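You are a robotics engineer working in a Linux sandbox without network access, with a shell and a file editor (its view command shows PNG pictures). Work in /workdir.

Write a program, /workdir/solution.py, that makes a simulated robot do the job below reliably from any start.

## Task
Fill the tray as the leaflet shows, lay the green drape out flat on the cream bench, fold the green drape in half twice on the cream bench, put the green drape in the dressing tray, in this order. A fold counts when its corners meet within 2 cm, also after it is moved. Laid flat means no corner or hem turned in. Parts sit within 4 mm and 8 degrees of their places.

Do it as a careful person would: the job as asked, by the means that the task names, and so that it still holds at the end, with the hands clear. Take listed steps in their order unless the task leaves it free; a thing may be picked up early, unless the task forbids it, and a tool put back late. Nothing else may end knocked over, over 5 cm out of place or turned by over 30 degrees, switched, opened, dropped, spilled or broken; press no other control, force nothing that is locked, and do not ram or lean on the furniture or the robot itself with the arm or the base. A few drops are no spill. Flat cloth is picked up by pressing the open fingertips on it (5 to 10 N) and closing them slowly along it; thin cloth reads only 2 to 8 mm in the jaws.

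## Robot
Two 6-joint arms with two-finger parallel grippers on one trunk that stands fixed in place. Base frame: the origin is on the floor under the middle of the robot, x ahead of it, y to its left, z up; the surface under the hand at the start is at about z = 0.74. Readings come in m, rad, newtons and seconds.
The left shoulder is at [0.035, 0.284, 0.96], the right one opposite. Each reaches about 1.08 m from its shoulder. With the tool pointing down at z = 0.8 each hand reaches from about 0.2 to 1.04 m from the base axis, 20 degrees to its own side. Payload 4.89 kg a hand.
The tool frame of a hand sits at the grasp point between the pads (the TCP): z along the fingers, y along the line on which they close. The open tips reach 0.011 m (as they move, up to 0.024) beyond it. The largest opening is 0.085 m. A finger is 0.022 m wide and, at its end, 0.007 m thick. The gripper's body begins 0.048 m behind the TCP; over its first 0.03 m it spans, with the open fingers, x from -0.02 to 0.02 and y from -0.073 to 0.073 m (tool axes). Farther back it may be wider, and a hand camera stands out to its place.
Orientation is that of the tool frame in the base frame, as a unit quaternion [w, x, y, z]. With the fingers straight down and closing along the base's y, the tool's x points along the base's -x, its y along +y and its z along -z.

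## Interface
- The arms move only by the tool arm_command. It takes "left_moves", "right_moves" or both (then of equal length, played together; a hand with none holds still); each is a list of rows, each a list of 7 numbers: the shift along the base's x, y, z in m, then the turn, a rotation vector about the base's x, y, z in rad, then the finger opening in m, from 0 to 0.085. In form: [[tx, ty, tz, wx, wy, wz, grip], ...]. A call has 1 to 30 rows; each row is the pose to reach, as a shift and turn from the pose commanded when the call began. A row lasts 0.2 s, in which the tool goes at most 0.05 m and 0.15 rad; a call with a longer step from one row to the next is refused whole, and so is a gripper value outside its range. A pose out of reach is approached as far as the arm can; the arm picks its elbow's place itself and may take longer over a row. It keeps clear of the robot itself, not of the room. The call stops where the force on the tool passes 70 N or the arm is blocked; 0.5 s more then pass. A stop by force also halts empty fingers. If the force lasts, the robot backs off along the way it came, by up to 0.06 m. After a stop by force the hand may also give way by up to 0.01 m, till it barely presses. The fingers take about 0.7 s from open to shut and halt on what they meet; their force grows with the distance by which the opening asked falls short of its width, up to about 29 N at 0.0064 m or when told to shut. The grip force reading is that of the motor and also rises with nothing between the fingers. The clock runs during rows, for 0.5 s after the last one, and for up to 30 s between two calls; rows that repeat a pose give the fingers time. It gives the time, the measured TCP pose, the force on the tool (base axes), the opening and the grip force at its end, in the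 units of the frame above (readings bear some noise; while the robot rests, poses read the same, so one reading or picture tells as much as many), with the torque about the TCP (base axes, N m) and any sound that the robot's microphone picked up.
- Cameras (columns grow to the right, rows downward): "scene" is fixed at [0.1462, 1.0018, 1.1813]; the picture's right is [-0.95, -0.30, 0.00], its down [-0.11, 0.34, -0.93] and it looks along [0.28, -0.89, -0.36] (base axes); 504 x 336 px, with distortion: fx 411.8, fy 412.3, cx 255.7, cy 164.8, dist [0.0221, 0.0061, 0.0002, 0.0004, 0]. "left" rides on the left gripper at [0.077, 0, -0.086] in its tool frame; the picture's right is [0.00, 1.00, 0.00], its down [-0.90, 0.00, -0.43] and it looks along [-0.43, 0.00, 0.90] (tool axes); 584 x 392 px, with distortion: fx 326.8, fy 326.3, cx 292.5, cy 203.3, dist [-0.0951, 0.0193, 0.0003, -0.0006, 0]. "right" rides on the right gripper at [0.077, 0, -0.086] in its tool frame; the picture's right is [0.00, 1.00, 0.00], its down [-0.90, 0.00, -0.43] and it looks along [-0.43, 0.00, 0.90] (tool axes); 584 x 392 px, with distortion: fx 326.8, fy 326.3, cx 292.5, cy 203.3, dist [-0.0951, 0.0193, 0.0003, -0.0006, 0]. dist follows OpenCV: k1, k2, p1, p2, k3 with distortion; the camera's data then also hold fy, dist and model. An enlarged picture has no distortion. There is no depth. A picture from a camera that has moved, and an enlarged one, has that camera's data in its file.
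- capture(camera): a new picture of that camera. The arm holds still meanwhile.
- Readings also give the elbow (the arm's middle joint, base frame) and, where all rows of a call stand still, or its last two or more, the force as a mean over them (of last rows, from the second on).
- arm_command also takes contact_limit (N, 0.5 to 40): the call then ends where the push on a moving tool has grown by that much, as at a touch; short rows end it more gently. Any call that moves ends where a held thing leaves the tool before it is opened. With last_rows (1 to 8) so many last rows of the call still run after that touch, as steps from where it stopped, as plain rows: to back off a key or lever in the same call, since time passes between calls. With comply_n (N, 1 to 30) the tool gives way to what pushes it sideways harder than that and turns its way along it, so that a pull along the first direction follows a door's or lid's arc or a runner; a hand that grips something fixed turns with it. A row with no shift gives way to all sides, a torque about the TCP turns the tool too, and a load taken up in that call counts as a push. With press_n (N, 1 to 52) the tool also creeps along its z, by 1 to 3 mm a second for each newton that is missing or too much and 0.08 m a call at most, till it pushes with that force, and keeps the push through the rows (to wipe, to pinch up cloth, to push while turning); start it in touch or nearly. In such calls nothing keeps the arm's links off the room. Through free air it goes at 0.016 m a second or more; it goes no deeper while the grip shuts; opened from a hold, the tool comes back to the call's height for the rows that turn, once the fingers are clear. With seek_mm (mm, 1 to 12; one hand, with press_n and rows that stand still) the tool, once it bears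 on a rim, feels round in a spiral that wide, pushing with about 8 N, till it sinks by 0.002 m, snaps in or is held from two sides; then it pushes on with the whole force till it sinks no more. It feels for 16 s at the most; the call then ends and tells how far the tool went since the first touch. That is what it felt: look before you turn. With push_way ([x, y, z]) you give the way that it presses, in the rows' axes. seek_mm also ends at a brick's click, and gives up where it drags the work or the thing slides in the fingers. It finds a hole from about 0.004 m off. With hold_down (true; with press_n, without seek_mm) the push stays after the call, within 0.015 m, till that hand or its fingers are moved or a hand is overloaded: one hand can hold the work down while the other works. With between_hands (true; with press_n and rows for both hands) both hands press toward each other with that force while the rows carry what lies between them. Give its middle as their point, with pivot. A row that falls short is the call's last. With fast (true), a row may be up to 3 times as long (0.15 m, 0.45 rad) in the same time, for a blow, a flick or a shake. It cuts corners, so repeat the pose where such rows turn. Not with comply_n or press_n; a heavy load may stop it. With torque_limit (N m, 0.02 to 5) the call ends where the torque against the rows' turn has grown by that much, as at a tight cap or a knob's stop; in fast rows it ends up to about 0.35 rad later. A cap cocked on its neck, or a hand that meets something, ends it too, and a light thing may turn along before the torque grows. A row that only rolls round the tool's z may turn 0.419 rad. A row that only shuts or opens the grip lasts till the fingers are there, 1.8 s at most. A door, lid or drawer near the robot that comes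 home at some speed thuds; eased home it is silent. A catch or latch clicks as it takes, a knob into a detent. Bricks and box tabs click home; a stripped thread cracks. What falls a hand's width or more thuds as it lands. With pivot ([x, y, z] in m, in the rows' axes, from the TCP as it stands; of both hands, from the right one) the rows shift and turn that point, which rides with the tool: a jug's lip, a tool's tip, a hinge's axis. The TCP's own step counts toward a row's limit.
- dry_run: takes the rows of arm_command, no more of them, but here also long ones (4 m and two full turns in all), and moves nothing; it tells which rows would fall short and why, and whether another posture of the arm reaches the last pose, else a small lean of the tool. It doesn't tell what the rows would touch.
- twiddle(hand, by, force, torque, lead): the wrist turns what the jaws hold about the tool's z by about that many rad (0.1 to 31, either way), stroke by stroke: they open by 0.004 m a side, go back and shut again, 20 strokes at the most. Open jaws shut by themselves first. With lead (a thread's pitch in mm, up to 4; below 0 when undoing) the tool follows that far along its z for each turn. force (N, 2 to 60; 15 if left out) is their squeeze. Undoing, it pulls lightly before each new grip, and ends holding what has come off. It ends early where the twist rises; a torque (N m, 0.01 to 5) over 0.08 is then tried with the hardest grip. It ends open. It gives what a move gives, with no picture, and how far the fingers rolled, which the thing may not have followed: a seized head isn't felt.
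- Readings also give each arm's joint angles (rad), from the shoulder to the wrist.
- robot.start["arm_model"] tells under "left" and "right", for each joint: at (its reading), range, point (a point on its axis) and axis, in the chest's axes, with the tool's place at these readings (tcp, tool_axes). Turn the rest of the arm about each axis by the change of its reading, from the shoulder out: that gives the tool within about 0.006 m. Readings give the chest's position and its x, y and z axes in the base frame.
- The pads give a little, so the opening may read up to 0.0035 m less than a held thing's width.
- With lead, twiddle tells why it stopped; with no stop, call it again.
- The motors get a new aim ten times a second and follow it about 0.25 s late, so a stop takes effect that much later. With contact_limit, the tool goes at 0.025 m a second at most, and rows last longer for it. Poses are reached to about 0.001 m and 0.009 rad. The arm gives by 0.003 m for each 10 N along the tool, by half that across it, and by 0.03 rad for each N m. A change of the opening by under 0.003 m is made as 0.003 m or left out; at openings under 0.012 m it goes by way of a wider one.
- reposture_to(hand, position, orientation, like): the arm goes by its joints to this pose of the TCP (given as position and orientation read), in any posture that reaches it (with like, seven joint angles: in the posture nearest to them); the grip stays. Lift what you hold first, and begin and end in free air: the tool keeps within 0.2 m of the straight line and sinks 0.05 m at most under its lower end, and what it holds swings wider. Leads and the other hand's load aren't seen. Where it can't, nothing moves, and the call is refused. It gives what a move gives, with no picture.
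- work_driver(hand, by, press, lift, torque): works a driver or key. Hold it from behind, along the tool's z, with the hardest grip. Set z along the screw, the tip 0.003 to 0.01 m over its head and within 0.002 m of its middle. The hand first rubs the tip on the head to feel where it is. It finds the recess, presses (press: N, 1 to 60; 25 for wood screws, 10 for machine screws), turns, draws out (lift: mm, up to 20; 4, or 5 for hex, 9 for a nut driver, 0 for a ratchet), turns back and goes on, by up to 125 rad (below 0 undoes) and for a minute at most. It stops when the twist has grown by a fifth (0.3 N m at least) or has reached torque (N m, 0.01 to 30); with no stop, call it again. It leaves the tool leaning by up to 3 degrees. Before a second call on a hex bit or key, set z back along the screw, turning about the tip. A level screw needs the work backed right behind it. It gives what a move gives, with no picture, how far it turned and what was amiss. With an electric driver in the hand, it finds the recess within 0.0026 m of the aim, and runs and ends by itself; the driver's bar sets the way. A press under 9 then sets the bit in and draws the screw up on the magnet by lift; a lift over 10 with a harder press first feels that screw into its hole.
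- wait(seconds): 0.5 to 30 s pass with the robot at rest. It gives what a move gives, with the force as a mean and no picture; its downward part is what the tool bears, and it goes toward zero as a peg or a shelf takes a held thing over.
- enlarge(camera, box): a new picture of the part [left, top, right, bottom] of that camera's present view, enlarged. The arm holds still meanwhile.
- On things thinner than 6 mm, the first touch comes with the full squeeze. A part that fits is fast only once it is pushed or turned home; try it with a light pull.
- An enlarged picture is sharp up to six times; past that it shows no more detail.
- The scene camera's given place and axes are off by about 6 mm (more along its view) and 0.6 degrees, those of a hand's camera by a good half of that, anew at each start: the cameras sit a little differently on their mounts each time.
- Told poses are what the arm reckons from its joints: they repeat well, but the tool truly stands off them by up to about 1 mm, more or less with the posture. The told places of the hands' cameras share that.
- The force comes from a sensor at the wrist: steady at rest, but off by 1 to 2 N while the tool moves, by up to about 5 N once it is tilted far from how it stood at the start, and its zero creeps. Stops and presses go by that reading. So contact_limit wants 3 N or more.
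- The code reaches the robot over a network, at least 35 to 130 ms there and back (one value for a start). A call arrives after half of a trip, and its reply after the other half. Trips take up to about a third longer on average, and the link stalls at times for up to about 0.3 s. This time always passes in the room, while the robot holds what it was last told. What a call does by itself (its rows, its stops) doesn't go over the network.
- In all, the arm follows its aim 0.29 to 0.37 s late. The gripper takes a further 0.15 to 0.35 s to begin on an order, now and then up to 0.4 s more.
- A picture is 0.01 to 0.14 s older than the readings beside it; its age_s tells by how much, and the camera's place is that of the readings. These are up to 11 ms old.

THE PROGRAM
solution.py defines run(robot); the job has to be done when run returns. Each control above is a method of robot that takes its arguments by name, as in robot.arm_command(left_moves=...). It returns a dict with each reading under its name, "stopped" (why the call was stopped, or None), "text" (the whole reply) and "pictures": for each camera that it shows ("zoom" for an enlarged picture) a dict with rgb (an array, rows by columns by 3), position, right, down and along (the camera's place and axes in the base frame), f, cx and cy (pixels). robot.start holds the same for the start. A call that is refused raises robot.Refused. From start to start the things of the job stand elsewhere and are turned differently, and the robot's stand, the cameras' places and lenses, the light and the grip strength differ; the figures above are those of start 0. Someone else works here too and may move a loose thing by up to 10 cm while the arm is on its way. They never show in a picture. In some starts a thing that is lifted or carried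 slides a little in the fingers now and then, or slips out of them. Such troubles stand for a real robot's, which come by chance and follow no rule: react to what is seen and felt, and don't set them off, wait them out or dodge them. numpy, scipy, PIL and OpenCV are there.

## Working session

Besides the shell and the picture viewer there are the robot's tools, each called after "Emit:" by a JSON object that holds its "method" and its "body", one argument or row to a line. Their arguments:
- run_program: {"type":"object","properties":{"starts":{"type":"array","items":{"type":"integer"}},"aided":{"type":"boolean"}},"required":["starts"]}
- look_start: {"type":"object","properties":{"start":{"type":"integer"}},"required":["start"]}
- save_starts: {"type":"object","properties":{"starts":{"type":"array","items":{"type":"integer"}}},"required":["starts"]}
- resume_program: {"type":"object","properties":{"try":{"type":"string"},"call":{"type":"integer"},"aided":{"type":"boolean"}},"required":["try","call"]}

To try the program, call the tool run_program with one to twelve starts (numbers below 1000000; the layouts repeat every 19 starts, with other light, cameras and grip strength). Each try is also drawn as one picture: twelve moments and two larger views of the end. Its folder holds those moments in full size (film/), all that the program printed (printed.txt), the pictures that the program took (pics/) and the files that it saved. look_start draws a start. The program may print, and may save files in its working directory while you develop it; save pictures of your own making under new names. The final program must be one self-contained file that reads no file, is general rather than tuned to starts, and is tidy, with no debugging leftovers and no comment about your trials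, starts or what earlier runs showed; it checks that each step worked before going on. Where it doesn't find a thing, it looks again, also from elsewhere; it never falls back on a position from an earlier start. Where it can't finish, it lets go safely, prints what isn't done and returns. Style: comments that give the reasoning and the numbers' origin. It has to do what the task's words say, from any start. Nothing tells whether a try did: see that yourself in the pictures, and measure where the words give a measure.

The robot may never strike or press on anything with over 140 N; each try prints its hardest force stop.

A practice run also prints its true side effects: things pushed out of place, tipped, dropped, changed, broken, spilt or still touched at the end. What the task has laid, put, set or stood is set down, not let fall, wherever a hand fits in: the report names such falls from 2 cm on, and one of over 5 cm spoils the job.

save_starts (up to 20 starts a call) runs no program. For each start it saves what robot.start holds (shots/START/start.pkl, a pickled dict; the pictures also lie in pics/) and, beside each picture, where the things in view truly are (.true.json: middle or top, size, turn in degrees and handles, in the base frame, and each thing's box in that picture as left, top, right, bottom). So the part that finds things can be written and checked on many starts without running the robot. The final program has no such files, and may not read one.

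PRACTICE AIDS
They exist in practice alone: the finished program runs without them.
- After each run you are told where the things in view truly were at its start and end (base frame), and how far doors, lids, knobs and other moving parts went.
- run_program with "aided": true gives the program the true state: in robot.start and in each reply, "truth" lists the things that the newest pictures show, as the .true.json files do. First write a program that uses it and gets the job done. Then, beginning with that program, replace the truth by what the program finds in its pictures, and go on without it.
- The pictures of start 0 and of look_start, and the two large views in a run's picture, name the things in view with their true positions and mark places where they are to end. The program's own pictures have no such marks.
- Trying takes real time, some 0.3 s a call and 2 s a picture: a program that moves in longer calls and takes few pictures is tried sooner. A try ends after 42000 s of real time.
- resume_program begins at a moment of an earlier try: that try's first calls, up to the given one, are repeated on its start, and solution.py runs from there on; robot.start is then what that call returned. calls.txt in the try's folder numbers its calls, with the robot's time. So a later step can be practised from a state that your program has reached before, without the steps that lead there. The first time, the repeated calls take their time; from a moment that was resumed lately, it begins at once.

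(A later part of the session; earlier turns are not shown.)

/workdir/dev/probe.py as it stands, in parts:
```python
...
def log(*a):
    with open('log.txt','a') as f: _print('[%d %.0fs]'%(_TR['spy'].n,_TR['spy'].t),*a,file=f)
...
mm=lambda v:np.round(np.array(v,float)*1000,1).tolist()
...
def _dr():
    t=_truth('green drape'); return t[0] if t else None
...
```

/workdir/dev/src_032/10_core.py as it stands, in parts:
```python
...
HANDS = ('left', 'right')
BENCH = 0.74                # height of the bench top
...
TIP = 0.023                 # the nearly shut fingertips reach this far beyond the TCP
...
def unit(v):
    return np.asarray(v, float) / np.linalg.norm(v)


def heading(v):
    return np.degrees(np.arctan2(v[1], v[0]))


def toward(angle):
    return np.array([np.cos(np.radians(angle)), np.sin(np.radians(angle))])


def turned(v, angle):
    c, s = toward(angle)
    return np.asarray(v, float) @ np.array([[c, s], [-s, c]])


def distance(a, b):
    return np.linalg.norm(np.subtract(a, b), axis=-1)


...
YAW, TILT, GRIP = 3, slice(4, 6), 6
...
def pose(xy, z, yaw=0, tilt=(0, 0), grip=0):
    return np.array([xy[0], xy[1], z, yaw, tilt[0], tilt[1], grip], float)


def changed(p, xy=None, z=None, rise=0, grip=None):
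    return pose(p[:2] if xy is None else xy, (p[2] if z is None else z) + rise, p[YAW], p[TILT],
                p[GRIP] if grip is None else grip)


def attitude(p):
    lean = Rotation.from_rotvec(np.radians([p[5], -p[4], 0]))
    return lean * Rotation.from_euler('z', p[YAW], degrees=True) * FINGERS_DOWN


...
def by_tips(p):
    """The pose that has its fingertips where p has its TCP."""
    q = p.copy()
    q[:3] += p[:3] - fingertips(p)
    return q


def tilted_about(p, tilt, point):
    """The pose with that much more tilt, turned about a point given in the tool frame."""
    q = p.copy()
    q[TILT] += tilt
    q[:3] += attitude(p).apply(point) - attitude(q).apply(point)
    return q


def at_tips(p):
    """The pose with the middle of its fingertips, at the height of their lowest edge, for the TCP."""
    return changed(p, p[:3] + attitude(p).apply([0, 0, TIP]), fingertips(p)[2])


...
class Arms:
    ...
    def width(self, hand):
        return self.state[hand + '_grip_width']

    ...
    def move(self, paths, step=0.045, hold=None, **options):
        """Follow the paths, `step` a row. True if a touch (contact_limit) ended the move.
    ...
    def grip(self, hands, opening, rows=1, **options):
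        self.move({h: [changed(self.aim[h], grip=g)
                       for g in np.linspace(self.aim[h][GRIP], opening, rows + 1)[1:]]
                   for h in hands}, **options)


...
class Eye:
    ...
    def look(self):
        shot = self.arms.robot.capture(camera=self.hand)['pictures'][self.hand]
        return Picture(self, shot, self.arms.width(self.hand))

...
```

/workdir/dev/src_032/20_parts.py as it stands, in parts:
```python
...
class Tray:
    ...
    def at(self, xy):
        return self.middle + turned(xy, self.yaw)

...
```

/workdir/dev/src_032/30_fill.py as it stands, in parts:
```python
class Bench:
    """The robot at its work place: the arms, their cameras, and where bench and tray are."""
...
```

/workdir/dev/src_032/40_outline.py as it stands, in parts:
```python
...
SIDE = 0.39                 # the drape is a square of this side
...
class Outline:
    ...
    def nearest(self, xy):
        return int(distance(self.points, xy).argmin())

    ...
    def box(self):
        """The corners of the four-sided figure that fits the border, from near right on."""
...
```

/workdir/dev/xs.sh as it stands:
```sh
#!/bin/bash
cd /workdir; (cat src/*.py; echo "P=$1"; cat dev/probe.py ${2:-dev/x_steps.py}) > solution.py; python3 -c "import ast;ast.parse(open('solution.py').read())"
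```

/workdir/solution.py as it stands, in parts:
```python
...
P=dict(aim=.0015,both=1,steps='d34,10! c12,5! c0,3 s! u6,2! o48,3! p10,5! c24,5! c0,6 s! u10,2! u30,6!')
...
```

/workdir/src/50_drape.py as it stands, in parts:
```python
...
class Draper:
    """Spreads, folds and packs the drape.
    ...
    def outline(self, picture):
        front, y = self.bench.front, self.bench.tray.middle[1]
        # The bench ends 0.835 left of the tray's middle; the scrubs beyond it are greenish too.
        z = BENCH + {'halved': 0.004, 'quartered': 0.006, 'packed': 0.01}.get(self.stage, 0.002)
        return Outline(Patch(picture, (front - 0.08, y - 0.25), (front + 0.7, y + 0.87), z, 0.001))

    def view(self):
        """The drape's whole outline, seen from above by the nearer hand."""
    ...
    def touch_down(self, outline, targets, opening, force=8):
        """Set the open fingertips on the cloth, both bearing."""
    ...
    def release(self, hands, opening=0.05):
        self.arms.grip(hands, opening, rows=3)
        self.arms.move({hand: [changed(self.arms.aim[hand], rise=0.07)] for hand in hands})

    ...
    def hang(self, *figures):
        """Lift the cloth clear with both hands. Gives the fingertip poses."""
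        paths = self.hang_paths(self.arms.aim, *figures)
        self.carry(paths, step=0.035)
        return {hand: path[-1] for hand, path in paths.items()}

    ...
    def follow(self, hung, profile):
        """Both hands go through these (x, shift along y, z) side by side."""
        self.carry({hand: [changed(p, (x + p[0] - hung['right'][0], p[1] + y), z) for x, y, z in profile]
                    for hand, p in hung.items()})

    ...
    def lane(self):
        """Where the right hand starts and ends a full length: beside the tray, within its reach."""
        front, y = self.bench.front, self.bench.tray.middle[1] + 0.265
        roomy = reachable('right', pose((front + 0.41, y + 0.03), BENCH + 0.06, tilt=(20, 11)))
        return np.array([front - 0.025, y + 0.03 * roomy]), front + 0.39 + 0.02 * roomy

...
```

```bash
cd /workdir; sed -n '/def fold_along/,/def pack/p' dev/x_50_s.py; for i in 33 34 35 36 37 38 39 40 41 42 43 44 45 46 47 48; do echo "== $i"; grep -E "P=|pinch|VIEW|TRACK" runs/0${i}_start89/log.txt | cut -c1-230 | head -9; done 2>/dev/null | head -120
```

```text
    def fold_along(self, outline):
        """Lay the strip's free end on the bench, and bring the held end back over it."""
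        near, far = outline.box()[:2]
        along = unit(far - near)
        ends = {'left': (near + 0.012 * along, heading(along), 5), 'right': (far - 0.014 * along, heading(along) + 180, 5)}
        self.scoop(outline, ends, turned(along, -90), P['depth'], P['th'], (0.001, 0.03))
        hung = self.hang(self.lane()[0], SIDE)
        front = self.bench.front
        self.follow(hung, [(front - 0.025, 0, BENCH + 0.06), (front + 0.04, 0, BENCH + 0.04), (front + 0.385, 0, BENCH + 0.04)])
        _corners(self,'fold_along drawn')
        self.follow(hung, [(front + 0.34, 0, BENCH + 0.1), (front + 0.23, 0, BENCH + 0.17), (front + 0.17, 0, BENCH + 0.15),
                           (front + 0.07, 0, BENCH + 0.05), (front + P['end'], 0, BENCH + 0.014)])
        self.release(HANDS)
        self.stage = 'quartered'

    def pack(self, outline):
== 33
[5 537s] VIEW 1 halved area 0.49 sides [193, 382, 191, 392] flaw 8 shear -1.1 ('open', 0.5, 'dist', [5, 5, 391, 393, 396, 398])
[14 548s] TRACK fold_along down [[0.485, 0.442, 0.741], [0.482, 0.437, 0.742], [0.485, 0.044, 0.742], [0.49, 0.046, 0.741]] [62.0, 63.6] [[0.6464, 0.2438, 0.737], [0.5082, 0.2443, 0.7372]]
[18 566s] TRACK fold_along shut [[0.492, 0.42, 0.741], [0.489, 0.412, 0.742], [0.485, 0.071, 0.741], [0.492, 0.069, 0.741]] [5.2, 10.4] [[0.6471, 0.2435, 0.7426], [0.5096, 0.2447, 0.7436]]
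[18 566s] pinch halved {'left': (5.2, 0, [-12.0, -0.0]), 'right': (10.4, 0, [13.0, -0.0])}
[20 571s] TRACK fold_along hung [[0.416, 0.068, 0.777], [0.419, 0.042, 0.807], [0.426, 0.046, 0.795], [0.421, 0.065, 0.777]] [3.2, 4.0] [[0.4237, 0.2081, 0.9705], [0.4226, 0.0707, 0.9692]]
[24 575s] TRACK fold_along laid [[0.488, 0.059, 0.742], [0.511, 0.04, 0.746], [0.506, 0.045, 0.741], [0.488, 0.06, 0.741]] [3.6, 4.0] [[0.669, 0.2082, 0.754], [0.669, 0.0707, 0.754]]
[30 586s] VIEW 2 quartered area 0.26 sides [209, 189, 199, 199] flaw 18 shear -1.7 ('open', 0.26, 'dist', [1, 8, 22, 23, 30, 30])
[51 609s] TRACK pack down [[0.488, 0.059, 0.742], [0.511, 0.04, 0.745], [0.506, 0.045, 0.741], [0.488, 0.06, 0.741]] [50.8, 50.0] [[0.698, 0.2005, 0.7394], [0.6923, 0.0645, 0.7403]]
[54 619s] TRACK pack shut [[0.486, 0.06, 0.742], [0.511, 0.041, 0.745], [0.503, 0.045, 0.741], [0.486, 0.061, 0.741]] [6.4, 6.4] [[0.6762, 0.2005, 0.7476], [0.6702, 0.0657, 0.7441]]
== 34
[5 537s] VIEW 1 halved area 0.49 sides [193, 382, 191, 393] flaw 8 shear -0.8 ('open', 0.5, 'dist', [5, 5, 391, 393, 396, 398])
[12 546s] TRACK fold_along down [[0.485, 0.442, 0.741], [0.482, 0.437, 0.742], [0.485, 0.044, 0.742], [0.49, 0.046, 0.741]] [40.8, 40.4] [[0.6466, 0.2434, 0.7397], [0.5087, 0.2437, 0.7405]]
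[15 553s] TRACK fold_along shut [[0.483, 0.421, 0.741], [0.481, 0.416, 0.742], [0.482, 0.062, 0.742], [0.487, 0.064, 0.741]] [3.6, 4.4] [[0.6465, 0.243, 0.7418], [0.5096, 0.2447, 0.7427]]
[15 553s] pinch halved {'left': (3.6, 0, [-12.0, -0.0]), 'right': (4.4, 0, [13.0, 0.0])}
[17 557s] TRACK fold_along hung [[0.412, 0.047, 0.784], [0.41, 0.043, 0.79], [0.434, 0.044, 0.79], [0.424, 0.048, 0.785]] [3.6, 3.2] [[0.424, 0.2081, 0.9701], [0.4226, 0.0707, 0.9686]]
[21 562s] TRACK fold_along laid [[0.496, 0.04, 0.743], [0.499, 0.036, 0.745], [0.509, 0.031, 0.741], [0.497, 0.041, 0.741]] [3.6, 3.2] [[0.669, 0.2076, 0.754], [0.669, 0.0707, 0.754]]
[24 565s] TRACK fold_along free [[0.49, 0.043, 0.743], [0.492, 0.039, 0.745], [0.502, 0.033, 0.741], [0.49, 0.043, 0.741]] [49.6, 50.0] [[0.669, 0.2076, 0.824], [0.669, 0.0707, 0.824]]
== 35
[5 537s] VIEW 1 halved area 0.49 sides [193, 381, 191, 393] flaw 8 shear -0.7 ('open', 0.5, 'dist', [5, 5, 391, 393, 396, 398])
[12 545s] TRACK fold_along down [[0.485, 0.442, 0.741], [0.482, 0.437, 0.742], [0.485, 0.044, 0.742], [0.49, 0.046, 0.741]] [40.8, 40.0] [[0.6462, 0.2434, 0.7399], [0.5077, 0.2481, 0.7417]]
[15 557s] TRACK fold_along shut [[0.491, 0.432, 0.741], [0.485, 0.417, 0.742], [0.473, 0.072, 0.741], [0.485, 0.062, 0.741]] [4.0, 4.4] [[0.6464, 0.2429, 0.7417], [0.5093, 0.248, 0.7448]]
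[15 557s] pinch halved {'left': (4.0, 0, [-12.0, -0.0]), 'right': (4.4, 0, [12.0, 0.0])}
[17 562s] TRACK fold_along hung [[0.407, 0.141, 0.741], [0.429, 0.046, 0.801], [0.427, 0.035, 0.812], [0.43, 0.138, 0.743]] [4.0, 2.0] [[0.4238, 0.2082, 0.9702], [0.4216, 0.0707, 0.9692]]
[21 566s] TRACK fold_along laid [[0.449, 0.147, 0.741], [0.521, 0.029, 0.741], [0.539, 0.013, 0.742], [0.468, 0.212, 0.749]] [4.0, 2.0] [[0.669, 0.2079, 0.754], [0.669, 0.0707, 0.754]]
[24 570s] TRACK fold_along free [[0.448, 0.147, 0.741], [0.52, 0.029, 0.741], [0.539, 0.012, 0.743], [0.468, 0.212, 0.749]] [50.0, 50.4] [[0.669, 0.2079, 0.824], [0.669, 0.0707, 0.824]]
== 36
[5 537s] VIEW 1 halved area 0.49 sides [193, 381, 191, 393] flaw 8 shear -0.7 ('open', 0.5, 'dist', [5, 5, 391, 393, 396, 398])
[12 545s] TRACK fold_along down [[0.485, 0.442, 0.741], [0.482, 0.437, 0.742], [0.485, 0.044, 0.742], [0.49, 0.046, 0.741]] [40.8, 40.8] [[0.6463, 0.2434, 0.7398], [0.5077, 0.2404, 0.7409]]
[15 555s] TRACK fold_along shut [[0.481, 0.421, 0.741], [0.478, 0.415, 0.742], [0.487, 0.059, 0.742], [0.495, 0.054, 0.741]] [4.4, 2.7] [[0.6473, 0.2431, 0.7417], [0.5079, 0.2405, 0.743]]
[15 555s] pinch halved {'left': (4.4, 0, [-12.0, -0.0]), 'right': (2.7, 0, [12.0, 0.0])}
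[17 560s] TRACK fold_along hung [[0.41, 0.13, 0.743], [0.419, 0.056, 0.786], [0.429, 0.052, 0.788], [0.424, 0.134, 0.743]] [4.0, 2.4] [[0.4226, 0.2108, 0.9706], [0.4235, 0.0699, 0.9686]]
[21 564s] TRACK fold_along laid [[0.444, 0.127, 0.742], [0.487, 0.053, 0.741], [0.503, 0.036, 0.742], [0.445, 0.122, 0.741]] [4.0, 2.4] [[0.669, 0.2102, 0.754], [0.669, 0.0707, 0.754]]
[24 568s] TRACK fold_along free [[0.445, 0.127, 0.742], [0.488, 0.053, 0.741], [0.503, 0.036, 0.742], [0.445, 0.122, 0.741]] [50.0, 50.4] [[0.669, 0.2102, 0.824], [0.669, 0.0707, 0.824]]
== 37
[5 537s] VIEW 1 halved area 0.49 sides [193, 381, 191, 393] flaw 8 shear -0.7 ('open', 0.5, 'dist', [5, 5, 391, 393, 396, 398])
[16 550s] TRACK fold_along down [[0.485, 0.442, 0.741], [0.482, 0.437, 0.742], [0.485, 0.044, 0.742], [0.49, 0.046, 0.741]] [48.0, 48.4] [[0.6467, 0.2431, 0.7392], [0.5078, 0.2483, 0.7404]]
[19 556s] TRACK fold_along shut [[0.483, 0.422, 0.741], [0.48, 0.414, 0.742], [0.477, 0.07, 0.742], [0.483, 0.069, 0.741]] [4.4, 4.4] [[0.6469, 0.243, 0.7419], [0.5082, 0.249, 0.7434]]
[19 556s] pinch halved {'left': (4.4, 0, [-12.0, 0.0]), 'right': (4.4, 0, [12.0, 1.0])}
[21 561s] TRACK fold_along hung [[0.414, 0.042, 0.789], [0.418, 0.029, 0.81], [0.429, 0.041, 0.796], [0.419, 0.046, 0.788]] [4.0, 4.0] [[0.4224, 0.2096, 0.9707], [0.4234, 0.0699, 0.9685]]
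[25 565s] TRACK fold_along laid [[0.499, 0.037, 0.742], [0.512, 0.028, 0.744], [0.508, 0.035, 0.741], [0.5, 0.04, 0.741]] [4.0, 4.0] [[0.669, 0.2096, 0.754], [0.669, 0.0707, 0.754]]
[28 568s] TRACK fold_along free [[0.499, 0.038, 0.742], [0.511, 0.028, 0.744], [0.507, 0.035, 0.741], [0.499, 0.041, 0.741]] [50.0, 50.0] [[0.669, 0.2096, 0.824], [0.669, 0.0707, 0.824]]
== 38
[5 537s] VIEW 1 halved area 0.49 sides [193, 382, 191, 393] flaw 8 shear -0.9 ('open', 0.5, 'dist', [5, 5, 391, 393, 396, 398])
[16 550s] TRACK fold_along down [[0.485, 0.442, 0.741], [0.482, 0.436, 0.742], [0.485, 0.044, 0.742], [0.49, 0.046, 0.741]] [48.4, 48.8] [[0.6472, 0.2446, 0.7396], [0.5087, 0.2407, 0.7396]]
[19 557s] TRACK fold_along shut [[0.481, 0.42, 0.741], [0.478, 0.414, 0.742], [0.489, 0.059, 0.742], [0.497, 0.053, 0.741]] [2.0, 2.7] [[0.6467, 0.2439, 0.742], [0.5088, 0.2411, 0.7428]]
[19 557s] pinch halved {'left': (2.0, 0, [-12.0, -1.0]), 'right': (2.7, 0, [13.0, -2.0])}
[21 562s] TRACK fold_along hung [[0.473, 0.243, 0.741], [0.423, 0.051, 0.789], [0.426, 0.051, 0.788], [0.507, 0.21, 0.741]] [2.0, 2.0] [[0.4235, 0.2091, 0.97], [0.4243, 0.0699, 0.9695]]
[25 566s] TRACK fold_along laid [[0.551, 0.204, 0.741], [0.496, 0.038, 0.741], [0.508, 0.034, 0.742], [0.565, 0.197, 0.741]] [2.0, 2.0] [[0.669, 0.2086, 0.754], [0.669, 0.0707, 0.754]]
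[28 569s] TRACK fold_along free [[0.55, 0.204, 0.741], [0.496, 0.037, 0.741], [0.507, 0.033, 0.742], [0.564, 0.198, 0.741]] [50.0, 50.4] [[0.669, 0.2086, 0.824], [0.669, 0.0707, 0.824]]
== 39
[5 537s] VIEW 1 halved area 0.49 sides [193, 382, 191, 393] flaw 8 shear -0.9 ('open', 0.5, 'dist', [5, 5, 391, 393, 396, 398])
== 40
== 41
[5 537s] VIEW 1 halved area 0.49 sides [193, 381, 191, 393] flaw 8 shear -0.7 ('open', 0.5, 'dist', [5, 5, 391, 393, 396, 398])
[21 558s] TRACK fold_along down [[0.485, 0.442, 0.741], [0.482, 0.437, 0.742], [0.486, 0.043, 0.742], [0.491, 0.045, 0.741]] [52.8, 51.6] [[0.5003, 0.0552, 0.7388], [0.6573, 0.0616, 0.7385]]
[24 567s] TRACK fold_along shut [[0.483, 0.439, 0.741], [0.481, 0.434, 0.742], [0.489, 0.077, 0.741], [0.494, 0.075, 0.74]] [3.2, 4.0] [[0.5002, 0.078, 0.7427], [0.6555, 0.0846, 0.7437]]
[24 567s] pinch halved {'left': (3.2, 2, [5.0, 7.0]), 'right': (4.0, 182, [-5.0, 7.0])}
== 42
[5 537s] VIEW 1 halved area 0.49 sides [193, 381, 191, 393] flaw 8 shear -0.7 ('open', 0.5, 'dist', [5, 5, 391, 393, 396, 398])
[21 558s] TRACK fold_along down [[0.485, 0.442, 0.741], [0.482, 0.437, 0.742], [0.486, 0.043, 0.742], [0.491, 0.046, 0.741]] [52.8, 53.6] [[0.5005, 0.0549, 0.7389], [0.6572, 0.0615, 0.7386]]
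[24 567s] TRACK fold_along shut [[0.484, 0.439, 0.741], [0.481, 0.433, 0.742], [0.49, 0.076, 0.741], [0.494, 0.075, 0.74]] [4.0, 4.4] [[0.5004, 0.0778, 0.7428], [0.6556, 0.0847, 0.7435]]
[24 567s] pinch halved {'left': (4.0, 2, [5.0, 7.0]), 'right': (4.4, 182, [-5.0, 7.0])}
[26 572s] TRACK fold_along hung [[0.404, 0.095, 0.754], [0.402, 0.228, 0.805], [0.422, 0.238, 1.164], [0.454, 0.016, 0.99]] [2.4, 2.4] [[0.4231, 0.227, 1.1661], [0.4244, 0.0702, 1.1662]]
[28 578s] TRACK fold_along drawn [[0.46, 0.119, 0.741], [0.478, 0.203, 0.741], [0.833, 0.237, 0.779], [0.693, -0.023, 0.741]] [2.4, 2.4] [[0.834, 0.2261, 0.78], [0.834, 0.0707, 0.78]]
[30 582s] TRACK fold_along laid [[0.456, 0.119, 0.741], [0.473, 0.203, 0.741], [0.488, 0.237, 0.753], [0.648, -0.017, 0.741]] [2.4, 2.4] [[0.489, 0.2261, 0.754], [0.489, 0.0707, 0.754]]
[33 586s] TRACK fold_along free [[0.455, 0.119, 0.741], [0.473, 0.203, 0.741], [0.467, 0.234, 0.741], [0.647, -0.018, 0.741]] [50.4, 50.4] [[0.489, 0.2261, 0.824], [0.489, 0.0707, 0.824]]
[37 593s] VIEW 2 quartered area 0.27 sides [193, 245, 189, 189] flaw 16 shear 24.4 ('open', 0.28, 'dist', [31, 85, 115, 235, 281, 309])
== 43
[5 537s] VIEW 1 halved area 0.49 sides [193, 381, 191, 393] flaw 8 shear -0.7 ('open', 0.5, 'dist', [5, 5, 391, 393, 396, 398])
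[14 548s] TRACK fold_along down [[0.485, 0.442, 0.741], [0.482, 0.437, 0.742], [0.485, 0.044, 0.742], [0.49, 0.046, 0.741]] [62.0, 63.3] [[0.6466, 0.2436, 0.737], [0.5076, 0.2442, 0.7371]]
[17 561s] TRACK fold_along shut [[0.491, 0.418, 0.741], [0.487, 0.409, 0.742], [0.486, 0.067, 0.742], [0.491, 0.069, 0.741]] [6.8, 8.4] [[0.6468, 0.2428, 0.7426], [0.5084, 0.2442, 0.7432]]
[17 561s] pinch halved {'left': (6.8, 0, [-12.0, -0.0]), 'right': (8.4, 0, [12.0, -1.0])}
[24 574s] TRACK fold_along hung [[0.414, 0.058, 0.79], [0.413, 0.046, 0.812], [0.424, 0.043, 0.804], [0.421, 0.059, 0.79]] [4.0, 3.2] [[0.424, 0.2089, 0.975], [0.424, 0.0707, 0.975]]
[28 579s] TRACK fold_along laid [[0.488, 0.056, 0.741], [0.505, 0.047, 0.746], [0.508, 0.043, 0.741], [0.494, 0.055, 0.741]] [4.0, 3.2] [[0.669, 0.2089, 0.754], [0.669, 0.0707, 0.754]]
[31 582s] TRACK fold_along free [[0.488, 0.055, 0.741], [0.504, 0.047, 0.746], [0.508, 0.043, 0.741], [0.494, 0.055, 0.741]] [50.0, 50.4] [[0.669, 0.2089, 0.824], [0.669, 0.0707, 0.824]]
== 44
[5 537s] VIEW 1 halved area 0.49 sides [193, 381, 191, 393] flaw 8 shear -0.7 ('open', 0.5, 'dist', [5, 5, 391, 393, 396, 398])
[14 548s] TRACK fold_along down [[0.485, 0.442, 0.741], [0.482, 0.436, 0.742], [0.484, 0.045, 0.742], [0.49, 0.047, 0.741]] [72.8, 73.2] [[0.6465, 0.2443, 0.7339], [0.5083, 0.2447, 0.7335]]
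[17 560s] TRACK fold_along shut [[0.476, 0.408, 0.741], [0.474, 0.401, 0.742], [0.482, 0.079, 0.742], [0.487, 0.08, 0.741]] [4.0, 7.6] [[0.6474, 0.2435, 0.7426], [0.5091, 0.2446, 0.7429]]
[17 560s] pinch halved {'left': (4.0, 0, [-12.0, -0.0]), 'right': (7.6, 0, [13.0, -1.0])}
[24 572s] TRACK fold_along hung [[0.423, 0.042, 0.804], [0.419, 0.045, 0.814], [0.433, 0.045, 0.811], [0.425, 0.049, 0.807]] [3.2, 4.0] [[0.424, 0.2084, 0.975], [0.424, 0.0707, 0.975]]
[28 576s] TRACK fold_along laid [[0.506, 0.038, 0.743], [0.506, 0.042, 0.746], [0.519, 0.044, 0.741], [0.516, 0.048, 0.742]] [3.2, 4.0] [[0.6696, 0.2082, 0.7556], [0.669, 0.0707, 0.754]]
[31 580s] TRACK fold_along free [[0.505, 0.038, 0.742], [0.505, 0.043, 0.745], [0.518, 0.044, 0.741], [0.515, 0.049, 0.742]] [50.4, 50.0] [[0.669, 0.2085, 0.824], [0.6694, 0.0705, 0.8229]]
== 45
[5 537s] VIEW 1 halved area 0.49 sides [193, 382, 191, 393] flaw 7 shear -0.9 ('open', 0.5, 'dist', [5, 5, 391, 393, 396, 398])
[14 548s] TRACK fold_along down [[0.484, 0.441, 0.741], [0.481, 0.435, 0.742], [0.484, 0.044, 0.742], [0.49, 0.046, 0.741]] [72.1, 73.6] [[0.6464, 0.2439, 0.7335], [0.5086, 0.2414, 0.7332]]
[17 560s] TRACK fold_along shut [[0.485, 0.41, 0.741], [0.482, 0.404, 0.742], [0.487, 0.073, 0.742], [0.494, 0.07, 0.741]] [3.6, 7.2] [[0.6472, 0.2435, 0.7421], [0.5091, 0.2405, 0.7428]]
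[17 560s] pinch halved {'left': (3.6, 0, [-12.0, -1.0]), 'right': (7.2, 0, [12.0, -1.0])}
[21 568s] TRACK fold_along hung [[0.417, 0.06, 0.793], [0.416, 0.047, 0.812], [0.426, 0.042, 0.815], [0.423, 0.063, 0.794]] [3.6, 3.2] [[0.424, 0.2079, 0.975], [0.424, 0.0707, 0.975]]
[25 572s] TRACK fold_along laid [[0.491, 0.058, 0.741], [0.505, 0.047, 0.746], [0.524, 0.037, 0.742], [0.505, 0.051, 0.742]] [3.6, 3.6] [[0.669, 0.2079, 0.754], [0.669, 0.0707, 0.754]]
[28 576s] TRACK fold_along free [[0.491, 0.058, 0.741], [0.505, 0.047, 0.746], [0.524, 0.037, 0.742], [0.505, 0.052, 0.742]] [50.0, 50.4] [[0.669, 0.2079, 0.824], [0.669, 0.0707, 0.824]]
== 46
[5 537s] VIEW 1 halved area 0.49 sides [193, 382, 191, 393] flaw 8 shear -0.9 ('open', 0.5, 'dist', [5, 5, 391, 393, 396, 398])
[14 548s] TRACK fold_along down [[0.485, 0.442, 0.741], [0.482, 0.436, 0.742], [0.484, 0.044, 0.742], [0.49, 0.046, 0.741]] [72.8, 72.8] [[0.6468, 0.2441, 0.7333], [0.5084, 0.2486, 0.7348]]
[17 556s] TRACK fold_along shut [[0.486, 0.417, 0.741], [0.484, 0.411, 0.742], [0.485, 0.077, 0.742], [0.49, 0.079, 0.741]] [4.0, 12.0] [[0.6469, 0.2433, 0.7424], [0.5093, 0.2491, 0.7435]]
[17 556s] pinch halved {'left': (4.0, 0, [-12.0, -1.0]), 'right': (12.0, 0, [12.0, 0.0])}
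[21 564s] TRACK fold_along hung [[0.393, 0.149, 0.748], [0.429, 0.053, 0.813], [0.427, 0.059, 0.8], [0.408, 0.166, 0.75]] [3.2, 10.0] [[0.424, 0.2079, 0.975], [0.424, 0.0707, 0.975]]
[25 569s] TRACK fold_along laid [[0.444, 0.189, 0.74], [0.517, 0.043, 0.742], [0.503, 0.058, 0.741], [0.446, 0.176, 0.741]] [3.2, 10.0] [[0.669, 0.2079, 0.754], [0.669, 0.0707, 0.754]]
[28 572s] TRACK fold_along free [[0.444, 0.189, 0.74], [0.517, 0.043, 0.742], [0.503, 0.058, 0.741], [0.446, 0.176, 0.741]] [50.4, 50.0] [[0.669, 0.2079, 0.824], [0.669, 0.0707, 0.824]]
== 47
[5 537s] VIEW 1 halved area 0.49 sides [193, 382, 191, 393] flaw 8 shear -0.9 ('open', 0.5, 'dist', [5, 5, 391, 393, 396, 398])
[16 550s] TRACK fold_along down [[0.485, 0.442, 0.741], [0.482, 0.436, 0.742], [0.485, 0.044, 0.742], [0.49, 0.046, 0.741]] [39.2, 38.0] [[0.647, 0.2438, 0.74], [0.5084, 0.2406, 0.7413]]
[18 554s] TRACK fold_along shut [[0.485, 0.433, 0.741], [0.482, 0.428, 0.742], [0.484, 0.053, 0.742], [0.489, 0.054, 0.741]] [16.4, 16.4] [[0.6474, 0.2431, 0.7419], [0.5082, 0.2404, 0.743]]
[21 557s] TRACK fold_along shut [[0.484, 0.434, 0.741], [0.482, 0.428, 0.742], [0.493, 0.04, 0.742], [0.498, 0.042, 0.741]] [50.0, 50.0] [[0.6467, 0.2437, 0.7391], [0.5091, 0.2401, 0.7401]]
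[24 564s] TRACK fold_along shut [[0.49, 0.416, 0.741], [0.487, 0.411, 0.742], [0.502, 0.06, 0.742], [0.505, 0.061, 0.741]] [4.4, 7.6] [[0.6465, 0.2434, 0.7427], [0.5095, 0.2411, 0.7434]]
[24 564s] pinch halved {'left': (4.4, 0, [-12.0, -0.0]), 'right': (7.6, 0, [13.0, 2.0])}
[28 572s] TRACK fold_along hung [[0.419, 0.068, 0.792], [0.416, 0.063, 0.801], [0.432, 0.056, 0.796], [0.423, 0.063, 0.791]] [4.4, 4.4] [[0.424, 0.2083, 0.975], [0.424, 0.0707, 0.975]]
[32 576s] TRACK fold_along laid [[0.501, 0.051, 0.744], [0.501, 0.05, 0.745], [0.508, 0.045, 0.741], [0.503, 0.05, 0.743]] [4.4, 4.4] [[0.669, 0.2083, 0.754], [0.6696, 0.0709, 0.756]]
[35 580s] TRACK fold_along free [[0.501, 0.051, 0.744], [0.502, 0.049, 0.746], [0.508, 0.045, 0.741], [0.503, 0.05, 0.743]] [50.4, 50.4] [[0.669, 0.2083, 0.824], [0.6688, 0.0707, 0.8237]]
== 48
[5 537s] VIEW 1 halved area 0.49 sides [193, 381, 191, 393] flaw 8 shear -0.7 ('open', 0.5, 'dist', [5, 5, 391, 393, 396, 398])
[16 551s] TRACK fold_along down [[0.486, 0.441, 0.741], [0.484, 0.436, 0.742], [0.486, 0.045, 0.742], [0.491, 0.047, 0.741]] [37.6, 38.0] [[0.6472, 0.2437, 0.7401], [0.5077, 0.2484, 0.7419]]
[18 555s] TRACK fold_along shut [[0.49, 0.437, 0.741], [0.488, 0.432, 0.742], [0.481, 0.057, 0.742], [0.486, 0.059, 0.741]] [16.4, 17.2] [[0.6477, 0.2435, 0.7416], [0.5082, 0.2484, 0.7435]]
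[21 558s] TRACK fold_along shut [[0.494, 0.444, 0.741], [0.491, 0.439, 0.742], [0.481, 0.056, 0.742], [0.486, 0.058, 0.741]] [50.0, 50.0] [[0.647, 0.2438, 0.7392], [0.5077, 0.2487, 0.7401]]
[24 566s] TRACK fold_along shut [[0.505, 0.426, 0.741], [0.501, 0.421, 0.743], [0.491, 0.066, 0.742], [0.496, 0.068, 0.741]] [4.0, 6.8] [[0.6472, 0.2426, 0.7425], [0.5078, 0.2496, 0.7442]]
[24 566s] pinch halved {'left': (4.0, 0, [-12.0, -1.0]), 'right': (6.8, 0, [12.0, 0.0])}
[28 574s] TRACK fold_along hung [[0.422, 0.069, 0.789], [0.421, 0.057, 0.801], [0.435, 0.058, 0.798], [0.426, 0.07, 0.789]] [4.0, 4.4] [[0.424, 0.2097, 0.975], [0.425, 0.0709, 0.9738]]
[32 578s] TRACK fold_along laid [[0.501, 0.051, 0.743], [0.502, 0.049, 0.745], [0.513, 0.047, 0.741], [0.502, 0.056, 0.741]] [4.4, 4.4] [[0.669, 0.2097, 0.754], [0.669, 0.0707, 0.754]]
[35 582s] TRACK fold_along free [[0.501, 0.051, 0.743], [0.502, 0.049, 0.744], [0.512, 0.047, 0.741], [0.502, 0.056, 0.741]] [50.4, 50.4] [[0.669, 0.2097, 0.824], [0.669, 0.0707, 0.824]]
```

```bash
cd /workdir
cat > dev/x_scoop.py <<'E'


def _snap(d,tag):
    S=_TR.setdefault('snap',[]); a=d.arms; ims=[]
    for h in HANDS:
        ims.append(cv2.resize(a.robot.enlarge(camera=h,box=[292-105,160,292+105,300])['pictures']['zoom']['rgb'][:,:,::-1],(360,240),interpolation=cv2.INTER_AREA)[::-1,::-1])
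    txt='%s %s'%(tag,[mm(a.width(h)) for h in HANDS]); log('STEP',txt,'tips',[round(1000*(at_tips(a.aim[h])[2]-BENCH),1) for h in HANDS],_cs(d))
    im=np.vstack(ims).astype(float); im=np.clip(im*110/max(np.percentile(im[...,1],50),1),0,255).astype(np.uint8).copy(); cv2.putText(im,txt,(3,14),0,.42,(0,0,255)); S.append(im)
    T=S+[S[0]*0]*(-len(S)%5); cv2.imwrite('steps.png',np.vstack([np.hstack(T[i:i+5]) for i in range(0,len(T),5)]))
def _cs(d):
    for h in HANDS:
        _TR['last']=[]; d.bench.eyes[h].look()
        if _dr(): break
    else: return None
    c=np.array(_dr()['own_corners'])
    if 'order' not in _TR:
        o=np.argsort(-c[:,1]); _TR['order']=sorted(o[:2],key=lambda i:-c[i,2])+sorted(o[2:],key=lambda i:-c[i,2])
    return dict(zip(('T1','B1','T2','B2'),np.round((c[_TR['order']]-[0,0,BENCH])*1000).astype(int).tolist())),'D',int(1000*max(distance(p,q) for p in c for q in c))
def _run(robot):
    bench = Bench(robot)
    bench.tray=Tray(np.array([0.7252,-0.2243]),-0.71); bench.front=front=0.449
    bench.eyes['left'].mount=np.r_[np.radians([-0.12,-0.17,-0.03]),np.array([2.0,-1.3,-0.3])/1000]
    d = Draper(bench); d.stage='halved'; a=d.arms; aim=a.aim; d.still_there=lambda *k:True
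    log('STEP',P); outline=d.view(); log('STEP start',_cs(d))
    near, far = outline.box()[:2]; along=unit(far-near); outward=turned(along,-90)
    ends={'left':(near+P.get('il',.016)*along,heading(along),4),'right':(far-P.get('ir',.018)*along,heading(along)+180,4)}
    ends={h:(outline.at(outline.nearest(xy)),yaw,pitch) for h,(xy,yaw,pitch) in ends.items()}
    roll=lambda w,lower:np.degrees(np.arcsin(lower/(max(w,.016)+.007)))
    for st in P['steps'].split():
        k,v=st[0],[float(x)/1000 for x in st[1:].rstrip('!').split(',') if x]
        if k=='d':
            w,lower=v[0],.0025; depth=dict(left=v[2],right=v[-1])
            d.touch_down(outline,{h:by_tips(pose(xy+(w/2-depth[h])*outward,BENCH+.002,yaw,pitch*toward(yaw)-roll(w,lower)*outward)) for h,(xy,yaw,pitch) in ends.items()},w,v[1]*1000)
        if k=='c':
            legs=np.reshape(v,(-1,3)); prof=[]; w0,l0=w,lower
            for w1,n,l1 in legs: prof+=list(np.linspace((w,lower),(w1,l1),int(n*1000+.5)+1)[1:]); w,lower=w1,l1
            paths={}
            for h in HANDS:
                s=aim[h]; side=-np.sign(attitude(s).apply([0,1,0])[:2]@outward); paths[h]=[]
                for wi,li in prof+prof[-1:]:
                    p=changed(s,s[:2]-outward*(w0-max(wi,.006))/2,grip=wi)
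                    paths[h].append(tilted_about(p,(roll(w0,l0)-roll(wi,li))*outward,[0,side*(wi/2+.003),TIP]))
            a.move(paths,**d.press)
        if k=='s': a.grip(HANDS,0)
        if k=='u': a.move({h:[changed(aim[h],aim[h][:2]+outward*(v[2] if len(v)>2 else 0),rise=v[0])] for h in HANDS},step=v[1])
        if k=='o': a.grip(HANDS,v[0],rows=int(v[1]*1000))
        if k=='x' and min(a.width(h) for h in HANDS)<v[0]: return log('STEP gave up')
        if k=='h':
            for h in HANDS: aim[h][GRIP]=0
            hung=d.hang(d.lane()[0],SIDE)
        if k=='p': d.follow(hung,[(front-.025,0,BENCH+.2),(front+.03,0,BENCH+.17),(front+.2,0,BENCH+.17),(front+v[0],0,BENCH+v[1])] if P.get('high') else [(front-.025,0,BENCH+.06),(front+.04,0,BENCH+.04),(front+.385,0,BENCH+.04)])
        if k=='l': d.follow(hung,[(front+.34,0,BENCH+.1),(front+.23,0,BENCH+.17),(front+.17,0,BENCH+.15),(front+.07,0,BENCH+.05),(front+v[0],0,BENCH+.014)])
        if k=='r': d.release(HANDS)
        if k=='v': d.stage='quartered'; d.view()
        if st.endswith('!'): _snap(d,st[:-1])
        elif k in 'hplr': log('STEP',k,[mm(a.width(h)) for h in HANDS],_cs(d))
E
dev/xs.sh "dict(steps='d50,14,34! c32,4,2.5,23,3,-3.5! c0,6,-3.5 s! u9,1.5 u20,4,-5! x3.2 h p l45 r v')" dev/x_scoop.py
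```

```text
(no output)
```

Emit:
{"method": "resume_program", "body": {
  "try": "032_start89",
  "call": 282,
  "aided": true
}}

```text
start 89: the program ran to its end; ended at 559 s after 26 calls; force stops 0; side effects: drape is still touched; picture: runs/053_start89/film.png
truly, at the start (base frame, m): steel gallipot middle [0.59, 0.136, 0.76], turned -71.0 degrees; steel gallipot middle [0.524, -0.213, 0.76], turned -111.0 degrees; small iodine vial middle [0.541, -0.072, 0.779], turned 180.0 degrees; small spirit vial middle [0.606, -0.468, 0.779], turned 3.0 degrees; capped suture tube middle [0.52, -0.414, 0.778], turned 144.0 degrees; green drape middle [0.741, 0.296, 0.759], its own corners [[0.703, 0.31, 0.741], [0.649, 0.202, 0.741], [0.809, 0.31, 0.741], [0.792, 0.441, 0.741]], 25% lying open; cream bench top [0.823, 0.021, 0.74], turned -90.0 degrees; dressing tray top [0.723, -0.164, 0.744], turned -90.0 degrees; dressing tray middle [0.723, -0.224, 0.751], turned -90.0 degrees
truly, at the end (base frame, m): steel gallipot middle [0.714, -0.336, 0.764], turned -74.0 degrees; steel gallipot middle [0.634, -0.336, 0.764], turned -110.0 degrees; small iodine vial middle [0.805, -0.329, 0.783], turned 180.0 degrees; small spirit vial middle [0.805, -0.389, 0.783], turned -58.0 degrees; capped suture tube middle [0.676, -0.396, 0.782], turned 144.0 degrees; green drape middle [0.575, 0.237, 0.744], its own corners [[0.479, 0.43, 0.741], [0.476, 0.424, 0.742], [0.486, 0.082, 0.768], [0.494, 0.038, 0.741]], 49% lying open; cream bench top [0.823, 0.021, 0.74], turned -90.0 degrees; dressing tray top [0.723, -0.164, 0.744], turned -90.0 degrees; leaflet middle [0.995, -0.088, 0.873], turned -89.0 degrees; dressing tray middle [0.723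, -0.224, 0.751], turned -90.0 degrees
```

```bash
cd /workdir; grep -E "STEP|Trace|Error" runs/053_start89/log.txt | cut -c1-260
```

```text
[0 0s] STEP {'steps': 'd50,14,34! c32,4,2.5,23,3,-3.5! c0,6,-3.5 s! u9,1.5 u20,4,-5! x3.2 h p l45 r v'}
[4 534s] STEP start ({'T1': [482, 437, 2], 'B1': [485, 442, 1], 'T2': [485, 44, 2], 'B2': [490, 46, 1]}, 'D', 398)
[12 547s] STEP d50,14,34 [51.2, 50.4] tips [np.float64(-0.9), np.float64(-0.7)] ({'T1': [482, 437, 2], 'B1': [485, 442, 1], 'T2': [486, 43, 2], 'B2': [491, 45, 1]}, 'D', 399)
[16 550s] STEP c32,4,2.5,23,3,-3.5 [25.2, 25.2] tips [np.float64(0.9), np.float64(0.9)] ({'T1': [477, 427, 2], 'B1': [479, 433, 1], 'T2': [488, 60, 3], 'B2': [495, 47, 0]}, 'D', 386)
[21 554s] STEP s [2.4, 2.4] tips [np.float64(4.1), np.float64(4.1)] ({'T1': [476, 424, 2], 'B1': [479, 430, 1], 'T2': [487, 76, 5], 'B2': [493, 52, 1]}, 'D', 378)
[26 559s] STEP u20,4,-5 [2.4, 2.4] tips [np.float64(27.7), np.float64(26.6)] ({'T1': [476, 424, 2], 'B1': [479, 430, 1], 'T2': [486, 82, 28], 'B2': [494, 38, 1]}, 'D', 392)
[26 559s] STEP gave up
```

View /workdir/runs/053_start89/steps.png

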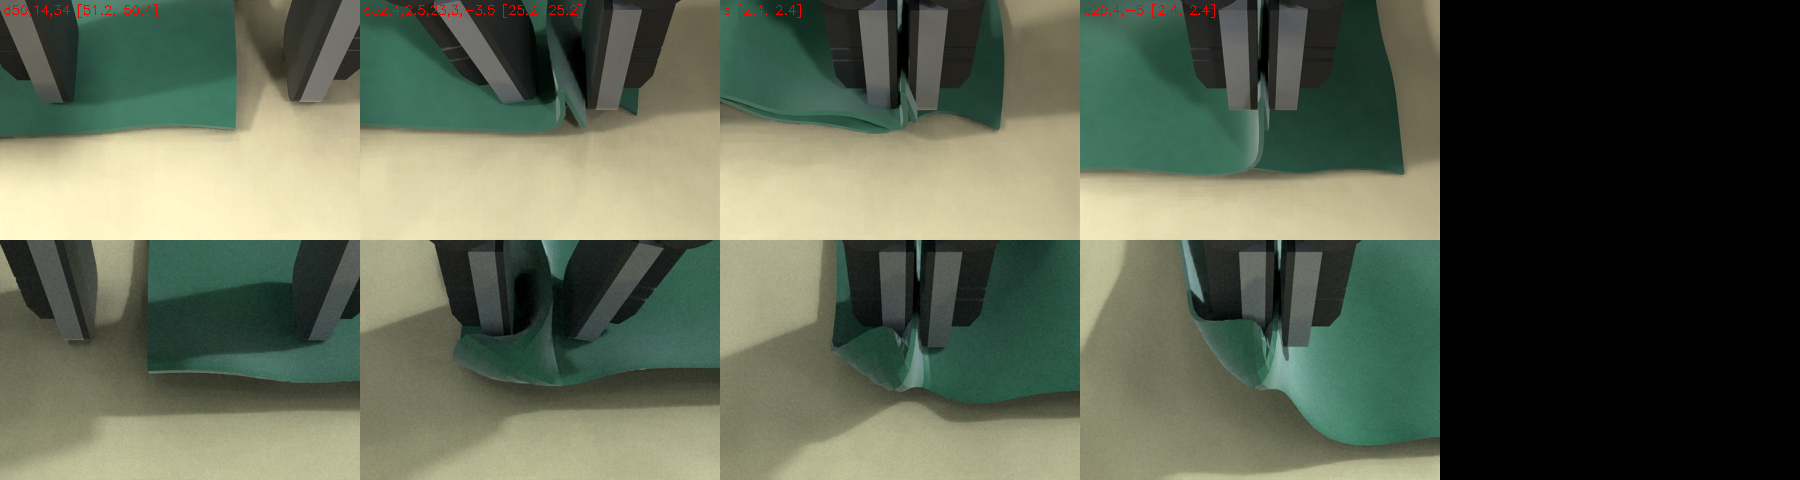

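```bash
cd /workdir; dev/xs.sh "dict(steps='d50,12,34 c23,7,3! c0,6,3 s! u9,1.5! u20,4,-5! x3.2 h p l45 r v')" dev/x_scoop.py
```

```text
(no output)
```

Emit:
{"method": "resume_program", "body": {
  "try": "032_start89",
  "call": 282,
  "aided": true
}}

```text
start 89: the program ran to its end; ended at 563 s after 26 calls; force stops 0; side effects: drape is still touched; picture: runs/054_start89/film.png
truly, at the start (base frame, m): steel gallipot middle [0.59, 0.136, 0.76], turned -71.0 degrees; steel gallipot middle [0.524, -0.213, 0.76], turned -111.0 degrees; small iodine vial middle [0.541, -0.072, 0.779], turned 180.0 degrees; small spirit vial middle [0.606, -0.468, 0.779], turned 3.0 degrees; capped suture tube middle [0.52, -0.414, 0.778], turned 144.0 degrees; green drape middle [0.741, 0.296, 0.759], its own corners [[0.703, 0.31, 0.741], [0.649, 0.202, 0.741], [0.809, 0.31, 0.741], [0.792, 0.441, 0.741]], 25% lying open; cream bench top [0.823, 0.021, 0.74], turned -90.0 degrees; dressing tray top [0.723, -0.164, 0.744], turned -90.0 degrees; dressing tray middle [0.723, -0.224, 0.751], turned -90.0 degrees
truly, at the end (base frame, m): steel gallipot middle [0.714, -0.336, 0.764], turned -74.0 degrees; steel gallipot middle [0.634, -0.336, 0.764], turned -110.0 degrees; small iodine vial middle [0.805, -0.329, 0.783], turned 180.0 degrees; small spirit vial middle [0.805, -0.389, 0.783], turned -58.0 degrees; capped suture tube middle [0.676, -0.396, 0.782], turned 144.0 degrees; green drape middle [0.574, 0.242, 0.745], its own corners [[0.482, 0.437, 0.741], [0.48, 0.431, 0.742], [0.486, 0.082, 0.765], [0.496, 0.041, 0.741]], 48% lying open; cream bench top [0.823, 0.021, 0.74], turned -90.0 degrees; dressing tray top [0.723,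 -0.164, 0.744], turned -90.0 degrees; leaflet middle [0.995, -0.088, 0.873], turned -89.0 degrees; dressing tray middle [0.723, -0.224, 0.751], turned -90.0 degrees
```

```bash
cd /workdir; grep -E "STEP|Trace|Error|VIEW" runs/054_start89/log.txt | sed 's/np.float64//g' | cut -c1-260
```

```text
[0 0s] STEP {'steps': 'd50,12,34 c23,7,3! c0,6,3 s! u9,1.5! u20,4,-5! x3.2 h p l45 r v'}
[3 534s] VIEW 1 halved area 0.49 sides [193, 382, 191, 393] flaw 7 shear -0.9 ('open', 0.5, 'dist', [5, 5, 391, 393, 396, 398])
[4 534s] STEP start ({'T1': [482, 437, 2], 'B1': [485, 442, 1], 'T2': [485, 44, 2], 'B2': [490, 46, 1]}, 'D', 398)
[13 550s] STEP c23,7,3 [23.6, 24.0] tips [(2.7), (2.5)] ({'T1': [480, 431, 2], 'B1': [482, 437, 1], 'T2': [489, 55, 1], 'B2': [492, 54, 1]}, 'D', 383)
[18 558s] STEP s [4.4, 5.2] tips [(2.6), (2.6)] ({'T1': [480, 431, 2], 'B1': [482, 437, 1], 'T2': [487, 74, 1], 'B2': [492, 74, 1]}, 'D', 363)
[22 561s] STEP u9,1.5 [2.4, 2.4] tips [(6.0), (6.4)] ({'T1': [480, 431, 2], 'B1': [482, 437, 1], 'T2': [486, 77, 5], 'B2': [496, 47, 1]}, 'D', 390)
[26 563s] STEP u20,4,-5 [2.4, 2.4] tips [(26.0), (26.1)] ({'T1': [480, 431, 2], 'B1': [482, 437, 1], 'T2': [486, 82, 25], 'B2': [496, 41, 1]}, 'D', 396)
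[26 563s] STEP gave up
```

View /workdir/runs/054_start89/steps.png

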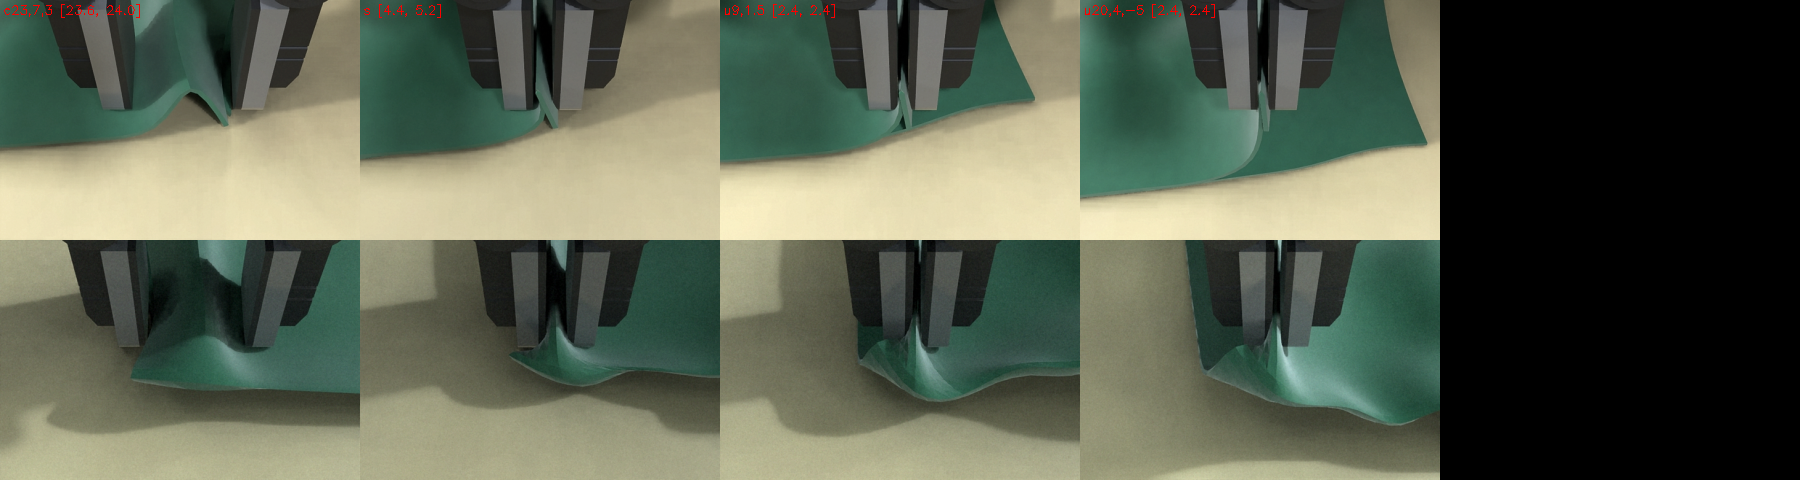

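```bash
cd /workdir; dev/xs.sh "dict(steps='d78,12,67 c45,9,3! c20,6,3! c0,5,3 s! u9,1.5! u20,4,-5! x3.2 h! p l70! r v')" dev/x_scoop.py
```

```text
(no output)
```

Emit:
{"method": "resume_program", "body": {
  "try": "032_start89",
  "call": 282,
  "aided": true
}}

```text
start 89: the program ran to its end; ended at 565 s after 33 calls; force stops 0; side effects: drape is still touched; picture: runs/055_start89/film.png
truly, at the start (base frame, m): steel gallipot middle [0.59, 0.136, 0.76], turned -71.0 degrees; steel gallipot middle [0.524, -0.213, 0.76], turned -111.0 degrees; small iodine vial middle [0.541, -0.072, 0.779], turned 180.0 degrees; small spirit vial middle [0.606, -0.468, 0.779], turned 3.0 degrees; capped suture tube middle [0.52, -0.414, 0.778], turned 144.0 degrees; green drape middle [0.741, 0.296, 0.759], its own corners [[0.703, 0.31, 0.741], [0.649, 0.202, 0.741], [0.809, 0.31, 0.741], [0.792, 0.441, 0.741]], 25% lying open; cream bench top [0.823, 0.021, 0.74], turned -90.0 degrees; dressing tray top [0.723, -0.164, 0.744], turned -90.0 degrees; dressing tray middle [0.723, -0.224, 0.751], turned -90.0 degrees
truly, at the end (base frame, m): steel gallipot middle [0.714, -0.336, 0.764], turned -74.0 degrees; steel gallipot middle [0.634, -0.336, 0.764], turned -110.0 degrees; small iodine vial middle [0.805, -0.329, 0.783], turned 180.0 degrees; small spirit vial middle [0.805, -0.389, 0.783], turned -58.0 degrees; capped suture tube middle [0.676, -0.396, 0.782], turned 144.0 degrees; green drape middle [0.6, 0.154, 0.834], its own corners [[0.505, 0.273, 0.741], [0.503, 0.268, 0.742], [0.49, 0.125, 0.967], [0.629, 0.089, 0.853]], 23% lying open; cream bench top [0.823, 0.021, 0.74], turned -90.0 degrees; dressing tray top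 [0.723, -0.164, 0.744], turned -90.0 degrees; leaflet middle [0.995, -0.088, 0.873], turned -89.0 degrees
CRASH Snag('an arm cannot get there')
```

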